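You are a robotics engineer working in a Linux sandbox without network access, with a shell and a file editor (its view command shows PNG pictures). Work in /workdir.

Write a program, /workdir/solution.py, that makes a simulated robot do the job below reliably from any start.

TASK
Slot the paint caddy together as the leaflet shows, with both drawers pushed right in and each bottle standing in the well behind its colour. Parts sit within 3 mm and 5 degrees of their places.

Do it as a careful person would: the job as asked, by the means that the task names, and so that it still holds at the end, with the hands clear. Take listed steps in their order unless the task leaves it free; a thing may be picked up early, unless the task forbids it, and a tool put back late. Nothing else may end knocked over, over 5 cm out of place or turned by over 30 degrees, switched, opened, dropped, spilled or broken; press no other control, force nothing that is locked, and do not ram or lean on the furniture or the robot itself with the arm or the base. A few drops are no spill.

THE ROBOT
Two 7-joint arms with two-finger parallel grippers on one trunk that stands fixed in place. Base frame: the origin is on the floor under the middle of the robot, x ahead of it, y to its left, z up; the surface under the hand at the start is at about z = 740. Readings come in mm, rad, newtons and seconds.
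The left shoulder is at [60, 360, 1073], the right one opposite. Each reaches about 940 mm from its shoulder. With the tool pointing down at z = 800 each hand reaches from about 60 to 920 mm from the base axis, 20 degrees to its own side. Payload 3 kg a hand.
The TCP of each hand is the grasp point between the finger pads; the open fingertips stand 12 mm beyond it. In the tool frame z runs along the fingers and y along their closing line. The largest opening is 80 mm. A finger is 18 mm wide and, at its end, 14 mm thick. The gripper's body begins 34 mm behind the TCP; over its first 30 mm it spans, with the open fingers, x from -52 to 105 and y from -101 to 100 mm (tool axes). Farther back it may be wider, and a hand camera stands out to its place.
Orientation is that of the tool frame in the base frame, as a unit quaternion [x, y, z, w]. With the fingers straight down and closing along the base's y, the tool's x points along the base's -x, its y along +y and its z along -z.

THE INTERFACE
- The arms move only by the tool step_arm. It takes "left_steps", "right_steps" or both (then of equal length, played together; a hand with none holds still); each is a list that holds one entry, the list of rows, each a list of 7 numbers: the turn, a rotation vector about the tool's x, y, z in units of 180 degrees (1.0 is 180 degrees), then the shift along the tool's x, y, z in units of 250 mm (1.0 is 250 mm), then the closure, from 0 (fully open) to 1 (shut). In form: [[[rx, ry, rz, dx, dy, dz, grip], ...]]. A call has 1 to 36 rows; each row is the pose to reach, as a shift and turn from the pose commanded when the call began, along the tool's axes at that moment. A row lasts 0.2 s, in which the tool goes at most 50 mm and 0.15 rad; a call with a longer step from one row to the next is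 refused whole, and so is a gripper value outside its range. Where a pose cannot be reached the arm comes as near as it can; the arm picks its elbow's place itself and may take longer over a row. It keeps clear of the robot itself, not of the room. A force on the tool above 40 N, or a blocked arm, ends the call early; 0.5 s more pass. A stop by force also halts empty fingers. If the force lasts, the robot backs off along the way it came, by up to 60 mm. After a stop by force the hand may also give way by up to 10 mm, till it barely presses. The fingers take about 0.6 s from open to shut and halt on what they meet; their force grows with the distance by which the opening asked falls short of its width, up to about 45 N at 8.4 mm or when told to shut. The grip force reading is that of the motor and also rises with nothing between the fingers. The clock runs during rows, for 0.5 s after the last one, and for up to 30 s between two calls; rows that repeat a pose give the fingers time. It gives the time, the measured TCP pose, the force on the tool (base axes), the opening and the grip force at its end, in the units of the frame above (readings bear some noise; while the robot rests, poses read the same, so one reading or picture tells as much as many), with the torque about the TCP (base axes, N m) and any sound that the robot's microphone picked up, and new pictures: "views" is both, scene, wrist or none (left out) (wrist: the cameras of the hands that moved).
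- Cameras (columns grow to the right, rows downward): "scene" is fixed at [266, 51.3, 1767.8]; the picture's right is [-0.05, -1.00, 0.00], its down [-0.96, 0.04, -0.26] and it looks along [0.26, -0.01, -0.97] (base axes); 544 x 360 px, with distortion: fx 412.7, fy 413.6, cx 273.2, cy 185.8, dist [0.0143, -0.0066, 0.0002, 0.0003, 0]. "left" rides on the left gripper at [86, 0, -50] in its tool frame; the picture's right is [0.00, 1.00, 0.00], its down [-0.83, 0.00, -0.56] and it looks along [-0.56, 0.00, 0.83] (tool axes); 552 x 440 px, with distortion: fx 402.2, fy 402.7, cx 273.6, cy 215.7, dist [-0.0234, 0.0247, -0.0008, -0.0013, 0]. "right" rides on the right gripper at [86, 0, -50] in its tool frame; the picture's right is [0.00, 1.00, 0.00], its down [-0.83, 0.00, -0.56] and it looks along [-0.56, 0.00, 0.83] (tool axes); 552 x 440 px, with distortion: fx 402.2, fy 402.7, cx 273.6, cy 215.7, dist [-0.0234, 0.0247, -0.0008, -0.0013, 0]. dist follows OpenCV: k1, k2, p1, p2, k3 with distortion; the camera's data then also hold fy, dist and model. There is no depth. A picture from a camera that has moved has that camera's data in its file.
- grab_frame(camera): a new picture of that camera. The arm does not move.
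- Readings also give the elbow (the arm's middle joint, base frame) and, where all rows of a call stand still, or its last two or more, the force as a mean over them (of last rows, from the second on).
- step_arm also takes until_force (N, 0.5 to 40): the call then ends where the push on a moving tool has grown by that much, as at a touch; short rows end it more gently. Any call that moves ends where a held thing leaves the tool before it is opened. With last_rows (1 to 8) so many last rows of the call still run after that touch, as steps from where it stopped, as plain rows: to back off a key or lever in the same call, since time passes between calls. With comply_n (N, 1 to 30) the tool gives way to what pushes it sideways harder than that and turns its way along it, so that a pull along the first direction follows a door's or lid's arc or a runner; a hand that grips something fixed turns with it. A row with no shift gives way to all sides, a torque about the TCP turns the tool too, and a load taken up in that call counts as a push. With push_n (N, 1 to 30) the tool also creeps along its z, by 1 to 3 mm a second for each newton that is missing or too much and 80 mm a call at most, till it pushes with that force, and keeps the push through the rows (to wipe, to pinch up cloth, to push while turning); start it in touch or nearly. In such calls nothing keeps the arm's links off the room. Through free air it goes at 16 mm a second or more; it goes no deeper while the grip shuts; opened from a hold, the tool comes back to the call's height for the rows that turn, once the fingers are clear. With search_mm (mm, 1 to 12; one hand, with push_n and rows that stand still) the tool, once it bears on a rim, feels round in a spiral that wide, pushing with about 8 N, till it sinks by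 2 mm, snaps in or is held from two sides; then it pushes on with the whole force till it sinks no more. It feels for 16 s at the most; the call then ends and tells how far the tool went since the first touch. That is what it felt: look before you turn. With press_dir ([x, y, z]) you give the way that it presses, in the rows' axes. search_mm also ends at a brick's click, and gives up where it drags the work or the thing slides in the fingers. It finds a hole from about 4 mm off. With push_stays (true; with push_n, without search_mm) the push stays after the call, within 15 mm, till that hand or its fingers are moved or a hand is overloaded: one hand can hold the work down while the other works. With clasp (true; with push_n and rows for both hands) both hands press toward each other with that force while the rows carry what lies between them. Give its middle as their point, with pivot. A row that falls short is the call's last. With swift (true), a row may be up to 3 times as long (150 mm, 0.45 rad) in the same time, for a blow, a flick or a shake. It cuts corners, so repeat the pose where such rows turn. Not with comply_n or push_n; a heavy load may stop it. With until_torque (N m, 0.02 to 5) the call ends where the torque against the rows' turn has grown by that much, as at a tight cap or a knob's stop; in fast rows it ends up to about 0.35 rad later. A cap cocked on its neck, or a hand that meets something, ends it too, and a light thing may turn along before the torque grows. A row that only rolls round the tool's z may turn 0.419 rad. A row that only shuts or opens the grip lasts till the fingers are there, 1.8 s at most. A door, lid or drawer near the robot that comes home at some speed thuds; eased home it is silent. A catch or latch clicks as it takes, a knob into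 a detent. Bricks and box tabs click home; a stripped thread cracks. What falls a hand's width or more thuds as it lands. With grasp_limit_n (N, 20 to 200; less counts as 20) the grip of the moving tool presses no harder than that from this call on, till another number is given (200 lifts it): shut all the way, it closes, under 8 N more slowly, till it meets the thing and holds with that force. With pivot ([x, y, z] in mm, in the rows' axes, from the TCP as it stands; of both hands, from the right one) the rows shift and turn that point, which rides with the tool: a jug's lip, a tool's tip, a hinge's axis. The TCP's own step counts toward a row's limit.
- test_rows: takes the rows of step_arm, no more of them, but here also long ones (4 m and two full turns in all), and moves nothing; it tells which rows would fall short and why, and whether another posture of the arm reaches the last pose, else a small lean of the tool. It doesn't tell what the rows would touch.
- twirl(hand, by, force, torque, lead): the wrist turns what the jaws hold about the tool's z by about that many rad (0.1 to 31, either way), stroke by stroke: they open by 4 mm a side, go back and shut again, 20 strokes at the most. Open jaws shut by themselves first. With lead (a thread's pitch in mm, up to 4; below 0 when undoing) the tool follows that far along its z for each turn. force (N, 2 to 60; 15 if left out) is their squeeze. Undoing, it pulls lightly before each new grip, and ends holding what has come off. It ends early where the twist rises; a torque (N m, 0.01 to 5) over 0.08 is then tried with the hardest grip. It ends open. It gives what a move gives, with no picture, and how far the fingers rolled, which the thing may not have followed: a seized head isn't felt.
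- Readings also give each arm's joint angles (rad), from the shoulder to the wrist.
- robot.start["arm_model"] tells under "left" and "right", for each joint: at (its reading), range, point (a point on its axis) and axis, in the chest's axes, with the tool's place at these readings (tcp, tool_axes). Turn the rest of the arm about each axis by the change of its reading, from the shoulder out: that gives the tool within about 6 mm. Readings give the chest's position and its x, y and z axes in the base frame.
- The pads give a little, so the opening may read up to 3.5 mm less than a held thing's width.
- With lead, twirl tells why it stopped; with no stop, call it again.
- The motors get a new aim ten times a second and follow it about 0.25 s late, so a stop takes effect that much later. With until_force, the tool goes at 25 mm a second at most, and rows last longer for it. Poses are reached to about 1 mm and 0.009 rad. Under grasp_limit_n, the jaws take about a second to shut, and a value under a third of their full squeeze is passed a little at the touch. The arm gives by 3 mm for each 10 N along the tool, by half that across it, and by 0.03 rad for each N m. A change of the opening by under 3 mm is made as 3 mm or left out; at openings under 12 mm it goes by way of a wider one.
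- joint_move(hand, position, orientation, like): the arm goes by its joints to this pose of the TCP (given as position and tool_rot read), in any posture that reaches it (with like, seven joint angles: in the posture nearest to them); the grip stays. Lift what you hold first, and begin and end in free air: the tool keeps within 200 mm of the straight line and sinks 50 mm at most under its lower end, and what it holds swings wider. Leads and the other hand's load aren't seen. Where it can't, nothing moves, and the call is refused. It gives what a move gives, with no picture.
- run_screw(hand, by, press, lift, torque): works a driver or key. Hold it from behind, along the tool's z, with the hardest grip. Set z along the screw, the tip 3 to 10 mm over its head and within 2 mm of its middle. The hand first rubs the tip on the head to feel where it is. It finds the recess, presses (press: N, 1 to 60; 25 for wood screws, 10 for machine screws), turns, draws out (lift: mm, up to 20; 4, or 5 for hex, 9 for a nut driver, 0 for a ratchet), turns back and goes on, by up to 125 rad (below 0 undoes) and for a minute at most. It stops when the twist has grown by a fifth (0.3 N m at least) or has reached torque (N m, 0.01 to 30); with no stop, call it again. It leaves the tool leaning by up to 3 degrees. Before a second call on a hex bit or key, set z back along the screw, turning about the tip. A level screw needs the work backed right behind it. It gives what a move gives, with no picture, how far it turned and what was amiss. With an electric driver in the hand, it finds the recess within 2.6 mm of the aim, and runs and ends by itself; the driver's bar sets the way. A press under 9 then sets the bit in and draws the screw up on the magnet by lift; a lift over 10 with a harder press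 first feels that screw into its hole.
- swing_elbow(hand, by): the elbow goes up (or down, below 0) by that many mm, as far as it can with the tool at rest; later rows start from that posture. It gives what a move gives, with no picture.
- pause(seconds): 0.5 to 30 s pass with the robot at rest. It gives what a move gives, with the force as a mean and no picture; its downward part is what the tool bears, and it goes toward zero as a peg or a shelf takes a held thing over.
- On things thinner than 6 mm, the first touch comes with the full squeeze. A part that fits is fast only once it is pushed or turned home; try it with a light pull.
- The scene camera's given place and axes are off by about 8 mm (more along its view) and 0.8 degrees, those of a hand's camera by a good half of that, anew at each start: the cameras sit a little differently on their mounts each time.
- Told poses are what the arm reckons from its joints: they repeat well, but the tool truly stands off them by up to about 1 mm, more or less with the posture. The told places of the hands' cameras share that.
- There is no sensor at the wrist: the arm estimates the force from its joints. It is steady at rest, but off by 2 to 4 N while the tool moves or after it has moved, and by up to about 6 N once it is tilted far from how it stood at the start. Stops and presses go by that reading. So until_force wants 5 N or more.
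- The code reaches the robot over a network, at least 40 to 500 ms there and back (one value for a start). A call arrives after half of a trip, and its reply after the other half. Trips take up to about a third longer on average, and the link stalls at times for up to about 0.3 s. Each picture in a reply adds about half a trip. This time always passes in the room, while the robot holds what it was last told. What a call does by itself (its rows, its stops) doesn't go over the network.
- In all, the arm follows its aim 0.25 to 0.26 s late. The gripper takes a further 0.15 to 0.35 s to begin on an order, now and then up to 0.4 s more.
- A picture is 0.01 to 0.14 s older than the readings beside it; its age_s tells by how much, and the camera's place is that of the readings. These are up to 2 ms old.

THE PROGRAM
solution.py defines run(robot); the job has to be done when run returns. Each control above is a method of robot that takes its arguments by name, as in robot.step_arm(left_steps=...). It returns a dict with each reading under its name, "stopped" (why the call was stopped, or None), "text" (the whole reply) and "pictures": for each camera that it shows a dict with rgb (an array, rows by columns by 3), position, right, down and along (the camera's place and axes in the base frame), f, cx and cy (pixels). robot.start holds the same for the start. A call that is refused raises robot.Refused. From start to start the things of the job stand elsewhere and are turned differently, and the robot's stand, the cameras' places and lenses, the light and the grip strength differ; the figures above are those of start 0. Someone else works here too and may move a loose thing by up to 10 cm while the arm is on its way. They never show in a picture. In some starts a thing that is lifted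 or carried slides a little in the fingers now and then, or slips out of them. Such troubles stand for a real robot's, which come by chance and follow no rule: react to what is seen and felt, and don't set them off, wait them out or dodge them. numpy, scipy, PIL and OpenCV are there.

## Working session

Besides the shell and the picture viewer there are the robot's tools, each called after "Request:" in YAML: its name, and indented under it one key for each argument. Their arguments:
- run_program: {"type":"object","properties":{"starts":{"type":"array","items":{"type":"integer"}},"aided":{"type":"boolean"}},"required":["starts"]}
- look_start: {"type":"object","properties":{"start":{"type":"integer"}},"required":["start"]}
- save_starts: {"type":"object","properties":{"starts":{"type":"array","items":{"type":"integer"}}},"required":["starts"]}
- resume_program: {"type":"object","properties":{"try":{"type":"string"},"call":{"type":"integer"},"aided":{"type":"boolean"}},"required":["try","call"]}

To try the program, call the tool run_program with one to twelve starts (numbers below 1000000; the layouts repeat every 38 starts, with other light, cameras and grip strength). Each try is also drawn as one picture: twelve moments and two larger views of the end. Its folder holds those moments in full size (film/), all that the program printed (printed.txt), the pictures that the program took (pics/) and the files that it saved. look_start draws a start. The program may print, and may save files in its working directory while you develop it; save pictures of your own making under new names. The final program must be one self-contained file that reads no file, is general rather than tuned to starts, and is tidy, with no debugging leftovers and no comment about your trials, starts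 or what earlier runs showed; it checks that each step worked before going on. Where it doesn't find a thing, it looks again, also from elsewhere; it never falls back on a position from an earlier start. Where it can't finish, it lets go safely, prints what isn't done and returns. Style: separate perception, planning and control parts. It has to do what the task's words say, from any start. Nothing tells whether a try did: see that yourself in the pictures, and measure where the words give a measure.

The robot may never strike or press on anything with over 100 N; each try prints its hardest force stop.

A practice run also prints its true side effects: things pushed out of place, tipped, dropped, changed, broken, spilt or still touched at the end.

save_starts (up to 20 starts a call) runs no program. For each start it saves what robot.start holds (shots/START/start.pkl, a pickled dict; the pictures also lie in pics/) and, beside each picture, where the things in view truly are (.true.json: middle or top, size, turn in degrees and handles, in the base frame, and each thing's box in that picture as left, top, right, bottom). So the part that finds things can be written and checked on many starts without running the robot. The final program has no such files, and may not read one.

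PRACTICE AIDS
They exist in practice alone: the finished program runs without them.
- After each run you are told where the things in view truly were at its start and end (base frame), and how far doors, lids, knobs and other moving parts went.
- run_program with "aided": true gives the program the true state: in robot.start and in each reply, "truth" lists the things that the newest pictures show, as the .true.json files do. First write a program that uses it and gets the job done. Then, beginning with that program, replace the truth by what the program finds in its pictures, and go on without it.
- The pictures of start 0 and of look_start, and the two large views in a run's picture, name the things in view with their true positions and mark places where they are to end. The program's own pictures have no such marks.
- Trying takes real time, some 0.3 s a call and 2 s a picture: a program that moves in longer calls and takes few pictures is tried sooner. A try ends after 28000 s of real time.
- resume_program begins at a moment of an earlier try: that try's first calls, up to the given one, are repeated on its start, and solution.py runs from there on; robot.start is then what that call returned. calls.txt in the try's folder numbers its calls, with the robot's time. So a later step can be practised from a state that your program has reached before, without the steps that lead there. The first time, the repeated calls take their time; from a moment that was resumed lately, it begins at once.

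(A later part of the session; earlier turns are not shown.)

View /workdir/tmp/a.png

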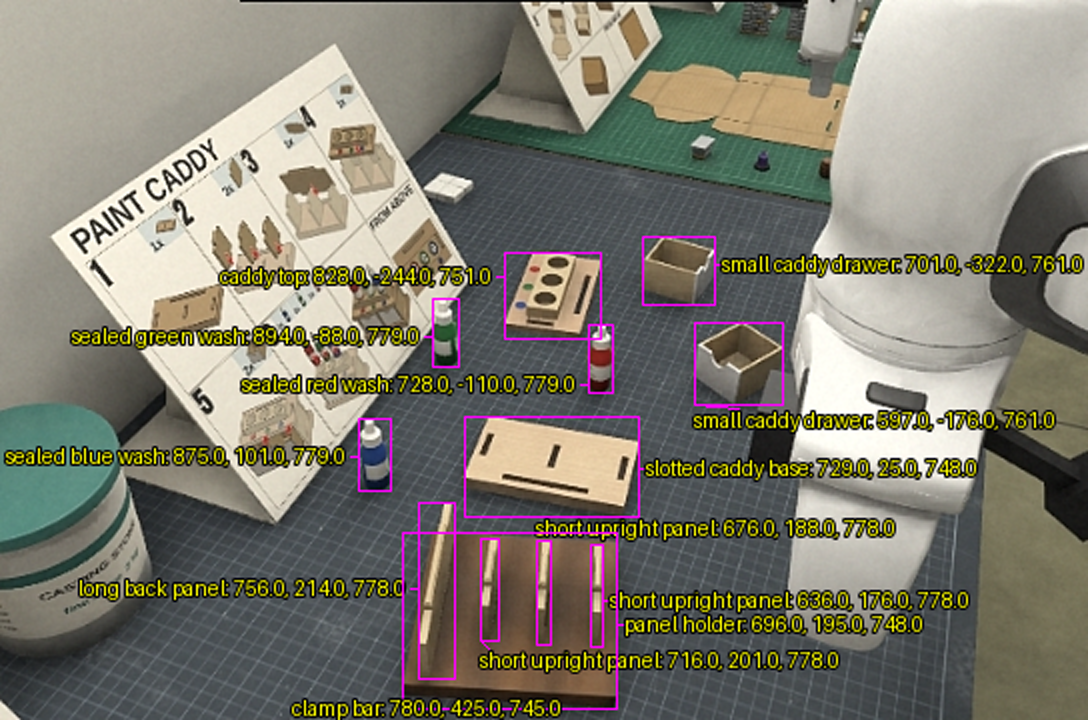

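View /workdir/tmp/m0.png

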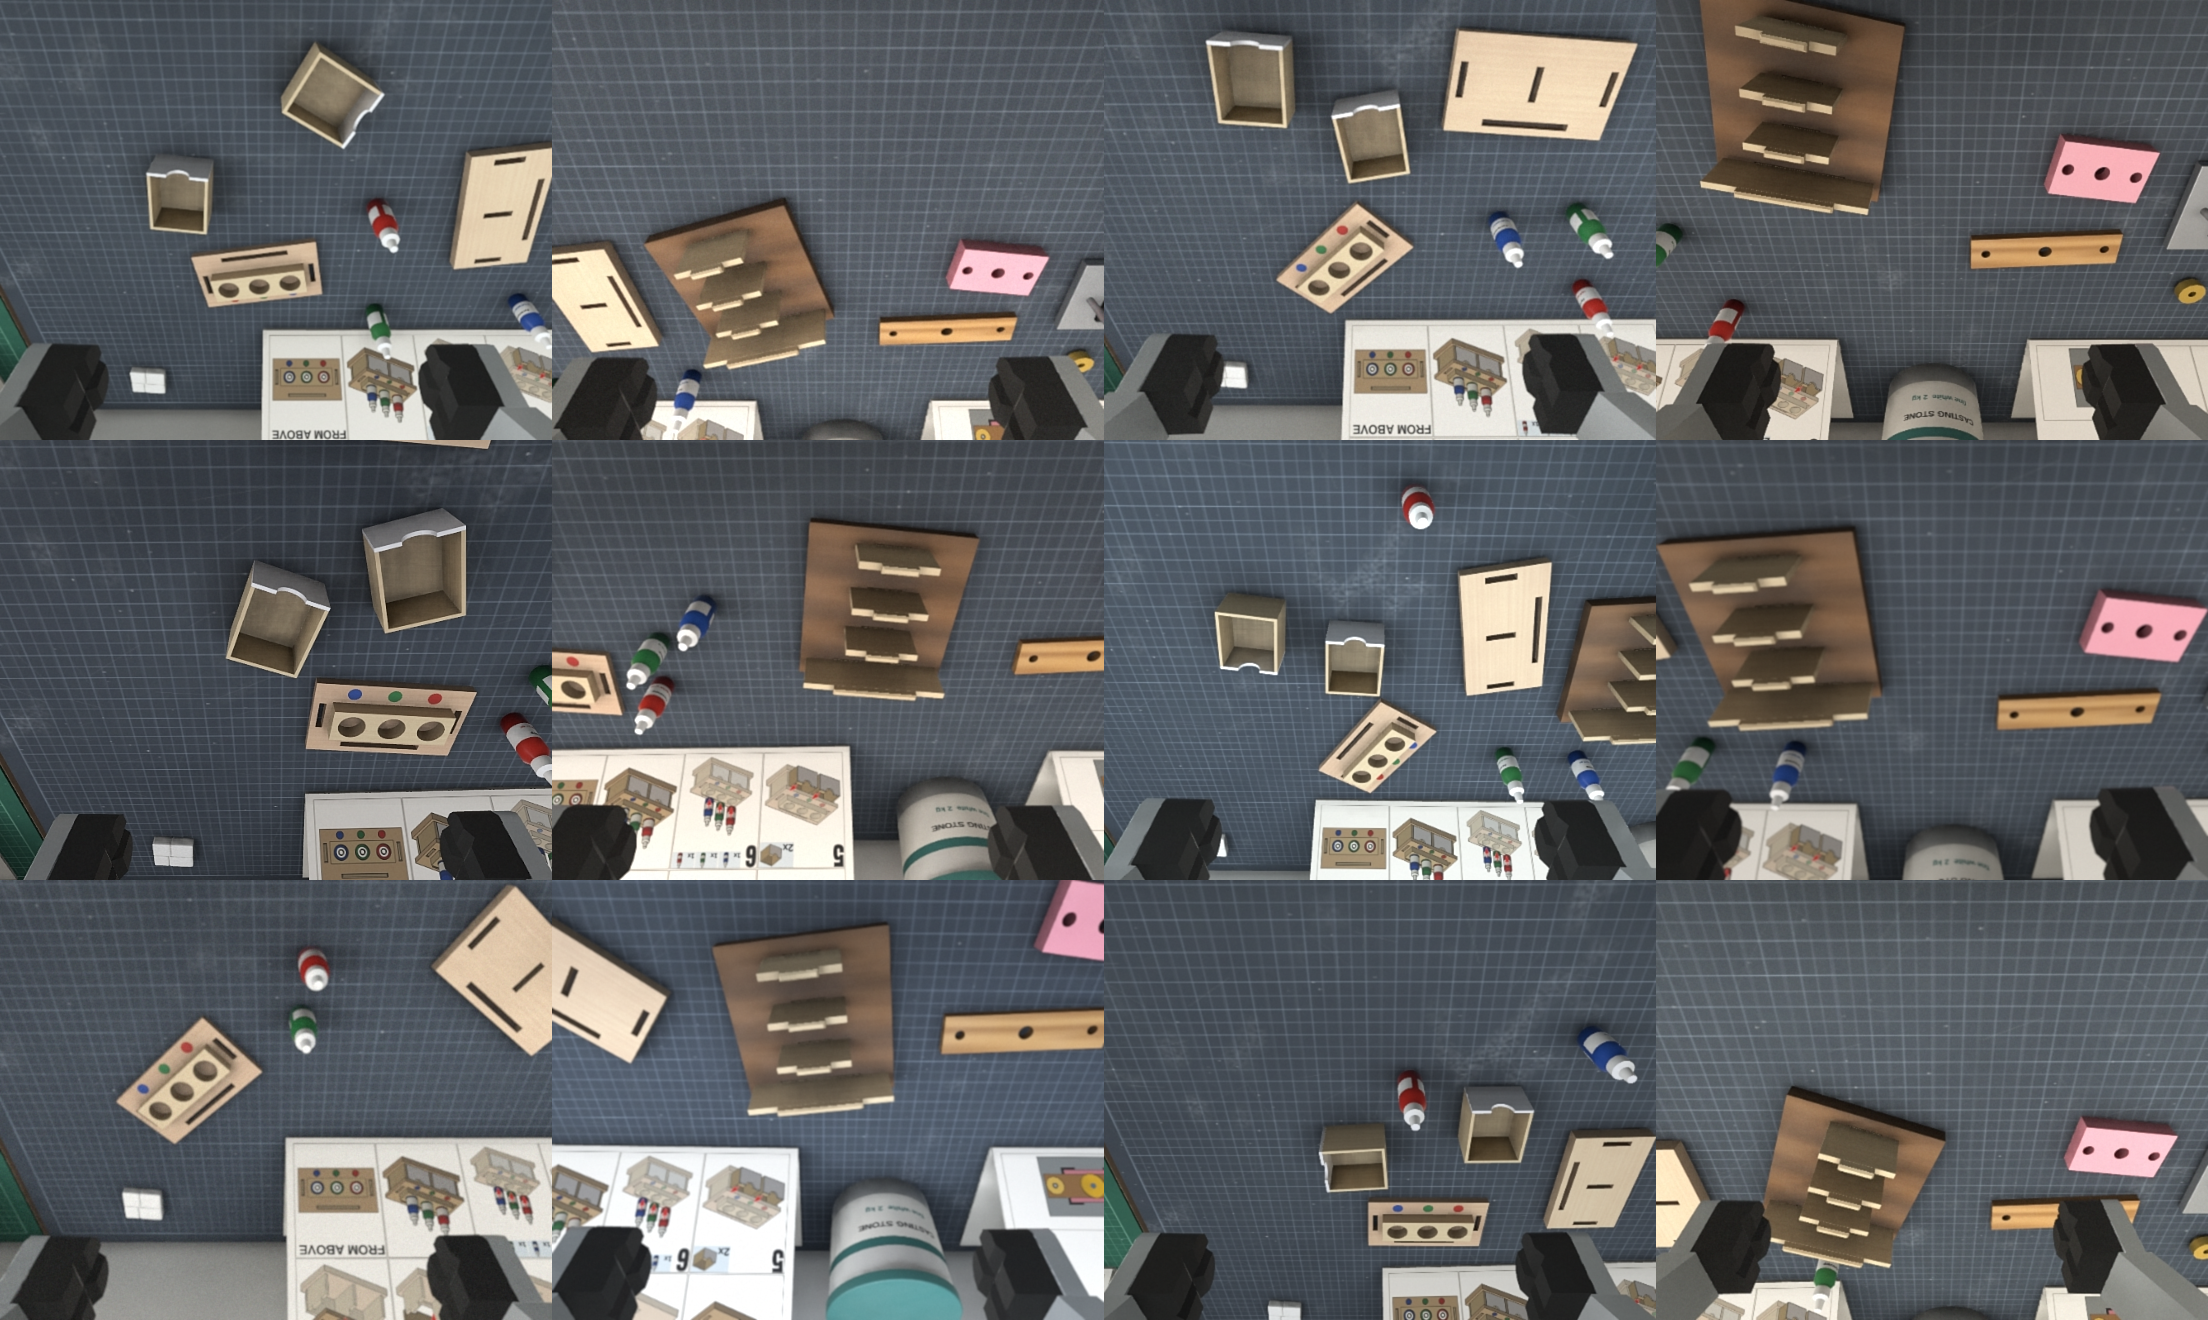

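```bash
cd /workdir; mkdir -p dev; cat > dev/lib0.py <<'E'
import numpy as np, pickle, time
from scipy.spatial.transform import Rotation as Rot
def Rz(a): 
    c,s=np.cos(a),np.sin(a); return np.array([[c,-s,0],[s,c,0],[0,0,1.]])
DOWN=np.diag([-1.,1,-1])
def tool(yaw,pitch=0.):
    # yaw: heading (camera looks that way); pitch>0: fingers lean toward heading
    return Rz(yaw)@Rot.from_rotvec([0,-pitch,0]).as_matrix()@DOWN
class Bot:
    def __init__(s,robot):
        s.r=robot; s.last=robot.start; s.grip={'left':0.,'right':0.}; s.shots=[]; s.truth=robot.start.get('truth')
    def pose(s,h): return np.array(s.last[h+'_position'],float),Rot.from_quat(s.last[h+'_tool_rot']).as_matrix()
    def rows(s,h,p,R,grip,v=40,w=0.13):
        p0,R0=s.pose(h); d=R0.T@(np.array(p)-p0); rv=Rot.from_matrix(R0.T@R).as_rotvec()
        n=max(1,int(np.ceil(max(np.linalg.norm(d)/v,np.linalg.norm(rv)/w))))
        return [list(rv*k/n/np.pi)+list(d*k/n/250)+[grip] for k in range(1,n+1)]
    def move(s,h,p,R=None,grip=None,v=40,w=0.13,hold=0,**kw):
        if R is None: R=s.pose(h)[1]
        if grip is not None: s.grip[h]=grip
        while True:
            rows=s.rows(h,p,R,s.grip[h],v,w); rows+=[rows[-1]]*hold
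            s.last=s.r.step_arm(**{h+'_steps':[rows[:36]]},**kw)
            if s.last.get('truth'): s.truth=s.last['truth']
            if len(rows)<=36 or s.last['stopped']: break
        if s.last['stopped']: print('STOP',s.last['stopped'])
        return s.last
    def shot(s,h,tag=''):
        r=s.r.grab_frame(camera=h); pic=dict(r['pictures'][h]); pic['tag']=tag; pic['hand']=h
        pic['reading']={k:v for k,v in s.last.items() if k not in('pictures',)}
        pic['truth']=r.get('truth')
        s.shots.append(pic); return pic
    def look(s,h,target,dist,yaw,elev,tag=''):
        # camera looks at target from dist, depression angle elev
        R=tool(yaw,np.radians(55.8-elev))
        along=R@np.array([-0.5617,0,0.8273])
        cam=np.array(target)-dist*along
        p=cam-R@np.array([86,0,-50.])
        s.move(h,p,R,hold=1); print(tag,'asked',p.round(),'got',s.last[h+'_position'])
        return s.shot(h,tag)
    def save(s,name='shots.pkl'): pickle.dump(s.shots,open(name,'wb'))
E
cat > dev/e1.py <<'E'
def run(robot):
    b=Bot(robot)
    print(robot.start['truth'])
    print([a for a in dir(robot) if not a.startswith('_')])
    b.move('left',[450,450,1080])
    b.move('right',[550,-100,1100])
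    r=b.shot('right')
    print(b.last['text'])
    b.look('right',[880,10,860],380,0,35,'leaf')
    b.look('right',[880,-70,860],260,0,35,'leafR')
    b.look('right',[880,110,860],260,0,35,'leafL')
    b.move('right',[550,-100,1100],tool(0))
    b.look('right',[506,57,756],230,0,90,'base')
    b.look('right',[506,57,756],250,0,56,'base2')
    b.move('right',[550,-100,1050],tool(0))
    b.look('right',[711,-199,756],220,0,90,'top')
    b.look('right',[711,-199,756],240,0,50,'top2')
    b.look('right',[578,-227,760],190,0,90,'dr')
    b.look('right',[578,-227,760],220,0,50,'dr')
    b.look('right',[451,-110,760],220,0,56,'dr')
    b.move('right',[550,-100,1050],tool(0))
    b.look('right',[664,-20,780],260,0,45,'bot')
    b.move('right',[500,-300,1050],tool(0))
    b.look('left',[585,260,800],260,np.radians(35),90,'hold')
    b.look('left',[585,260,780],290,np.radians(35),45,'hold')
    b.look('left',[585,260,780],290,np.radians(-55),50,'hold')
    b.look('left',[585,260,780],290,np.radians(-10),50,'hold')
    b.save()
E
cat dev/lib0.py dev/e1.py > solution.py; grep -h leaflet -o shots/0/pics/*.true.json | head -1; python3 - <<'E'
import json
for i in range(38):
  th={}
  for c in ['scene','left','right']:
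    for t in json.load(open(f'/workdir/shots/{i}/pics/000_{c}.true.json'))['things']:
        if t['name'] in('paint caddy leaflet','sealed casting stone tub','pink mould half','clamp bar'): th[t['name']]=(t['centre'],t['yaw'])
  print(i,th)
E
```

```text
0 {'pink mould half': ([580.0, 510.0, 749.0], -97.0), 'clamp bar': ([680.0, 475.0, 745.0], -87.0)}
1 {'pink mould half': ([680.0, 460.0, 749.0], -97.0), 'clamp bar': ([780.0, 425.0, 745.0], -87.0)}
2 {'pink mould half': ([680.0, 510.0, 749.0], -97.0), 'clamp bar': ([780.0, 475.0, 745.0], -87.0)}
3 {}
4 {'pink mould half': ([580.0, 560.0, 749.0], -97.0), 'clamp bar': ([680.0, 525.0, 745.0], -87.0)}
5 {'clamp bar': ([680.0, 325.0, 745.0], -87.0), 'pink mould half': ([580.0, 360.0, 749.0], -97.0), 'sealed casting stone tub': ([950.0, 205.0, 813.0], -98.0)}
6 {'pink mould half': ([730.0, 410.0, 749.0], -97.0), 'clamp bar': ([830.0, 375.0, 745.0], -87.0)}
7 {'pink mould half': ([580.0, 460.0, 749.0], -97.0), 'clamp bar': ([680.0, 425.0, 745.0], -87.0), 'paint caddy leaflet': ([905.0, -70.0, 873.0], -93.0)}
8 {'pink mould half': ([580.0, 360.0, 749.0], -97.0), 'clamp bar': ([680.0, 325.0, 745.0], -87.0)}
9 {'pink mould half': ([630.0, 560.0, 749.0], -97.0), 'clamp bar': ([730.0, 525.0, 745.0], -87.0)}
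10 {'pink mould half': ([630.0, 360.0, 749.0], -97.0), 'clamp bar': ([730.0, 325.0, 745.0], -87.0)}
11 {'pink mould half': ([680.0, 410.0, 749.0], -97.0), 'clamp bar': ([780.0, 375.0, 745.0], -87.0)}
12 {'pink mould half': ([580.0, 460.0, 749.0], -97.0), 'clamp bar': ([680.0, 425.0, 745.0], -87.0), 'sealed casting stone tub': ([950.0, 305.0, 813.0], -98.0)}
13 {'pink mould half': ([580.0, 510.0, 749.0], -97.0), 'clamp bar': ([680.0, 475.0, 745.0], -87.0), 'paint caddy leaflet': ([924.0, 33.0, 873.0], -89.0)}
14 {'clamp bar': ([680.0, 375.0, 745.0], -87.0), 'pink mould half': ([580.0, 410.0, 749.0], -97.0), 'sealed casting stone tub': ([950.0, 255.0, 813.0], -98.0)}
15 {'pink mould half': ([680.0, 560.0, 749.0], -97.0), 'clamp bar': ([780.0, 525.0, 745.0], -87.0)}
16 {'pink mould half': ([580.0, 460.0, 749.0], -97.0), 'clamp bar': ([680.0, 425.0, 745.0], -87.0)}
17 {'clamp bar': ([680.0, 425.0, 745.0], -87.0), 'pink mould half': ([580.0, 460.0, 749.0], -97.0), 'sealed casting stone tub': ([950.0, 305.0, 813.0], -98.0)}
18 {'pink mould half': ([630.0, 460.0, 749.0], -97.0), 'clamp bar': ([730.0, 425.0, 745.0], -87.0), 'sealed casting stone tub': ([1000.0, 305.0, 813.0], -98.0)}
19 {'pink mould half': ([580.0, 460.0, 749.0], -97.0), 'clamp bar': ([680.0, 425.0, 745.0], -87.0), 'paint caddy leaflet': ([929.0, -30.0, 873.0], -90.0), 'sealed casting stone tub': ([950.0, 305.0, 813.0], -98.0)}
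20 {'pink mould half': ([630.0, 460.0, 749.0], -97.0), 'clamp bar': ([730.0, 425.0, 745.0], -87.0)}
21 {'pink mould half': ([630.0, 460.0, 749.0], -97.0), 'clamp bar': ([730.0, 425.0, 745.0], -87.0), 'sealed casting stone tub': ([1000.0, 305.0, 813.0], -98.0)}
22 {'clamp bar': ([730.0, 375.0, 745.0], -87.0), 'pink mould half': ([630.0, 410.0, 749.0], -97.0), 'sealed casting stone tub': ([1000.0, 255.0, 813.0], -98.0), 'paint caddy leaflet': ([979.0, -80.0, 873.0], -90.0)}
23 {'pink mould half': ([630.0, 410.0, 749.0], -97.0), 'clamp bar': ([730.0, 375.0, 745.0], -87.0), 'sealed casting stone tub': ([1000.0, 255.0, 813.0], -98.0)}
24 {'pink mould half': ([630.0, 410.0, 749.0], -97.0), 'clamp bar': ([730.0, 375.0, 745.0], -87.0), 'paint caddy leaflet': ([953.0, -59.0, 873.0], -90.0)}
25 {'pink mould half': ([630.0, 460.0, 749.0], -97.0), 'clamp bar': ([730.0, 425.0, 745.0], -87.0)}
26 {'pink mould half': ([580.0, 560.0, 749.0], -97.0), 'clamp bar': ([680.0, 525.0, 745.0], -87.0)}
27 {'pink mould half': ([580.0, 560.0, 749.0], -97.0), 'clamp bar': ([680.0, 525.0, 745.0], -87.0)}
28 {'pink mould half': ([630.0, 460.0, 749.0], -97.0), 'clamp bar': ([730.0, 425.0, 745.0], -87.0)}
29 {'pink mould half': ([580.0, 560.0, 749.0], -97.0), 'paint caddy leaflet': ([922.0, 52.0, 873.0], -89.0), 'clamp bar': ([680.0, 525.0, 745.0], -87.0)}
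30 {'clamp bar': ([680.0, 375.0, 745.0], -87.0), 'pink mould half': ([580.0, 410.0, 749.0], -97.0), 'sealed casting stone tub': ([950.0, 255.0, 813.0], -98.0)}
31 {'pink mould half': ([630.0, 460.0, 749.0], -97.0), 'clamp bar': ([730.0, 425.0, 745.0], -87.0)}
32 {'pink mould half': ([630.0, 410.0, 749.0], -97.0), 'clamp bar': ([730.0, 375.0, 745.0], -87.0)}
33 {'pink mould half': ([680.0, 410.0, 749.0], -97.0), 'clamp bar': ([780.0, 375.0, 745.0], -87.0)}
34 {'pink mould half': ([580.0, 460.0, 749.0], -97.0), 'clamp bar': ([680.0, 425.0, 745.0], -87.0), 'sealed casting stone tub': ([950.0, 305.0, 813.0], -98.0)}
35 {}
36 {'pink mould half': ([630.0, 510.0, 749.0], -97.0), 'clamp bar': ([730.0, 475.0, 745.0], -87.0)}
37 {'clamp bar': ([680.0, 325.0, 745.0], -87.0), 'pink mould half': ([580.0, 360.0, 749.0], -97.0), 'sealed casting stone tub': ([950.0, 205.0, 813.0], -98.0)}
```

```bash
cd /workdir; sed -i 's/\[880,10,860\]/[900,20,900]/; s/\[880,-70,860\]/[900,-80,890]/; s/\[880,110,860\]/[900,120,890]/' dev/e1.py; cat dev/lib0.py dev/e1.py > solution.py
```

```text
(no output)
```

Request:
run_program:
  starts: [0]
  aided: true

```text
start 0: the program ran to its end; ended at 44 s after 37 calls; force stops 0; side effects: none; picture: runs/004_start0/film.png
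truly, at the start (base frame, mm): slotted caddy base middle [506.0, 57.0, 748.0], turned -8.0 degrees; short upright panel middle [533.0, 224.0, 778.0], turned -55.0 degrees; short upright panel middle [567.0, 248.0, 778.0], turned -55.0 degrees; short upright panel middle [602.0, 272.0, 778.0], turned -55.0 degrees; long back panel middle [636.0, 296.0, 778.0], turned -55.0 degrees; caddy top middle [711.0, -199.0, 751.0], turned -86.0 degrees; small caddy drawer middle [451.0, -110.0, 761.0], turned 26.0 degrees; small caddy drawer middle [578.0, -227.0, 761.0], turned -92.0 degrees; sealed red wash middle [664.0, 25.0, 779.0], turned -91.0 degrees; sealed green wash middle [718.0, -76.0, 779.0], turned 150.0 degrees; sealed blue wash middle [622.0, -53.0, 779.0], turned -6.0 degrees; panel holder middle [585.0, 260.0, 748.0], turned -55.0 degrees; pink mould half middle [580.0, 510.0, 749.0], turned -97.0 degrees; clamp bar middle [680.0, 475.0, 745.0], turned -87.0 degrees
truly, at the end (base frame, mm): slotted caddy base middle [506.0, 57.0, 748.0], turned -8.0 degrees; short upright panel middle [533.0, 224.0, 778.0], turned -55.0 degrees; short upright panel middle [567.0, 248.0, 778.0], turned -55.0 degrees; short upright panel middle [602.0, 272.0, 778.0], turned -55.0 degrees; long back panel middle [636.0, 296.0, 778.0], turned -55.0 degrees; caddy top middle [711.0, -199.0, 751.0], turned -86.0 degrees; small caddy drawer middle [451.0, -110.0, 761.0], turned 26.0 degrees; small caddy drawer middle [578.0, -227.0, 761.0], turned -92.0 degrees; sealed red wash middle [664.0, 25.0, 779.0], turned -91.0 degrees; sealed green wash middle [718.0, -76.0, 779.0], turned 150.0 degrees; sealed blue wash middle [622.0, -53.0, 779.0], turned -6.0 degrees; panel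 holder middle [585.0, 260.0, 748.0], turned -55.0 degrees; pink mould half middle [580.0, 510.0, 749.0], turned -97.0 degrees; clamp bar middle [680.0, 475.0, 745.0], turned -87.0 degrees
led red wash', 'centre': [664.0, 25.0, 779.0], 'size': [24.0, 24.0, 79.0], 'yaw': -91.0, 'tilt': 0, 'foot_top_z': [740.0, 819.0]}, {'name': 'sealed green wash', 'centre': [718.0, -76.0, 779.0], 'size': [24.0, 24.0, 79.0], 'yaw': 150.0, 'tilt': 0, 'foot_top_z': [740.0, 819.0]}, {'name': 'sealed blue wash', 'centre': [622.0, -53.0, 779.0], 'size': [24.0, 24.0, 79.0], 'yaw': -6.0, 'tilt': 0, 'foot_top_z': [740.0, 819.0]}, {'name': 'panel holder', 'centre': [585.0, 260.0, 748.0], 'size': [150.0, 160.0, 16.0], 'yaw': -55.0, 'tilt': 0, 'foot_top_z': [740.0, 756.0]}, {'name': 'pink mould half', 'centre': [580.0, 510.0, 749.0], 'size': [88.0, 54.0, 18.0], 'yaw': -97.0, 'tilt': 0, 'foot_top_z': [740.0, 758.0]}, {'name': 'clamp bar', 'centre': [680.0, 475.0, 745.0], 'size': [160.0, 40.0, 10.0], 'yaw': -87.0, 'tilt': 0, 'foot_top_z': [740.0, 750.0]}]
['Refused', 'start']
t: 2.7
left_position: [449.6, 449.3, 1079.9]
left_tool_rot: [0.0, 1.0, 0.0, 0.0]
left_contact_force: [0.1, 1.0, -0.5]
left_wrist_torque: [-0.25, 0.04, -0.04]
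left_grip_width: 79.9
left_finger_force: 0.0
left_joint angles: [-0.079, -0.464, -0.136, 2.515, -0.07, 1.089, -0.168]
left_elbow: [-9.1, 366.2, 1392.0]
right_position: [550.2, -99.7, 1099.4]
right_tool_rot: [0.001, 1.0, -0.001, -0.001]
right_contact_force: [0.7, -1.4, -1.9]
right_wrist_torque: [0.17, 0.01, 0.03]
right_grip_width: 79.9
right_finger_force: 0.0
right_joint angles: [0.318, 0.003, 0.171, 1.99, 0.0, 1.152, 0.49]
right_elbow: [133.9, -321.2, 1389.0]
right joints allow a turn about the tool's z of: [1.571, -4.014]
chest position: [0.0, -0.1, 1073.1]
chest axes: [[1.0, 0.0, 0.0], [0.0, 1.0, 0.0001], [0.0, -0.0001, 1.0]]
leaf asked [ 687.   20. 1102.] got [687.0, 20.2, 1102.8]
leafR asked [ 785.  -80. 1023.] got [786.1, -80.3, 1023.8]
leafL asked [ 785.  120. 1023.] got [784.3, 95.7, 1022.4]
base asked [549.  57. 896.] got [547.7, 57.1, 896.5]
base2 asked [452.  57. 913.] got [453.0, 57.5, 912.8]
top asked [ 754. -199.  886.] got [730.2, -189.5, 903.6]
top2 asked [ 647. -199.  899.] got [647.2, -198.7, 899.0]
dr asked [ 621. -227.  860.] got [621.0, -227.0, 860.0]
dr asked [ 527. -227.  888.] got [528.2, -226.5, 888.1]
dr asked [ 414. -110.  892.] got [412.5, -110.5, 892.5]
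bot asked [574. -20. 931.] got [574.3, -19.4, 930.5]
hold asked [620. 285. 970.] got [620.0, 284.5, 970.9]
hold asked [494. 196. 952.] got [494.4, 196.0, 952.0]
hold asked [530. 338. 961.] got [530.5, 338.3, 961.2]
hold asked [491. 277. 961.] got [491.1, 276.8, 961.4]
```

```bash
cd /workdir; ls runs/004_start0 runs/004_start0/pics | head -70; cat runs/004_start0/calls.txt | cut -c1-200 | head -50; python3 -c "
import pickle,cv2,numpy as np
S=pickle.load(open('runs/004_start0/shots.pkl','rb'))
def up(i,k=2): return cv2.resize(S[i]['rgb'][::-1,::-1,::-1],None,fx=k,fy=k,interpolation=cv2.INTER_CUBIC)
cv2.imwrite('tmp/a.png',np.hstack([up(3),up(2)]))
cv2.imwrite('tmp/b.png',up(1,3))
cv2.imwrite('tmp/c.png',np.vstack([np.hstack([up(4),up(5)]),np.hstack([up(6),up(7)])]))
cv2.imwrite('tmp/d.png',np.vstack([np.hstack([up(8),up(9)]),np.hstack([up(10),up(11)])]))
cv2.imwrite('tmp/e.png',np.vstack([np.hstack([up(12),up(13)]),np.hstack([up(14),up(15)])]))
"
```

```text
runs/004_start0:
calls.txt
film
film.png
pics
printed.txt
shots.pkl
solution.py

runs/004_start0/pics:
000_left.json
000_left.png
000_right.json
000_right.png
000_scene.json
000_scene.png
003_right.json
003_right.png
005_right.json
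005_right.png
008_right.json
008_right.png
010_right.json
010_right.png
014_right.json
014_right.png
016_right.json
016_right.png
020_right.json
020_right.png
022_right.json
022_right.png
024_right.json
024_right.png
027_right.json
027_right.png
029_right.json
029_right.png
033_right.json
033_right.png
036_left.json
036_left.png
039_left.json
039_left.png
041_left.json
041_left.png
044_left.json
044_left.png
1 1.4 s step_arm
2 2.7 s step_arm
3 2.8 s grab_frame
4 4.6 s step_arm
5 4.6 s grab_frame
6 6.4 s step_arm
7 6.5 s grab_frame
8 8.5 s step_arm
9 8.6 s grab_frame
10 11.4 s step_arm
11 13.7 s step_arm
12 13.7 s grab_frame
13 15.5 s step_arm
14 15.6 s grab_frame
15 17.4 s step_arm
16 20.0 s step_arm
17 20.1 s grab_frame
18 22.3 s step_arm
19 22.3 s grab_frame
20 24.3 s step_arm
21 24.4 s grab_frame
22 26.4 s step_arm
23 26.4 s grab_frame
24 28.2 s step_arm
25 28.3 s grab_frame
26 30.1 s step_arm
27 31.6 s step_arm
28 31.7 s grab_frame
29 33.9 s step_arm
30 36.2 s step_arm
31 36.3 s grab_frame
32 38.5 s step_arm
33 38.5 s grab_frame
34 41.9 s step_arm
35 42.0 s grab_frame
36 44.2 s step_arm
37 44.2 s grab_frame
```

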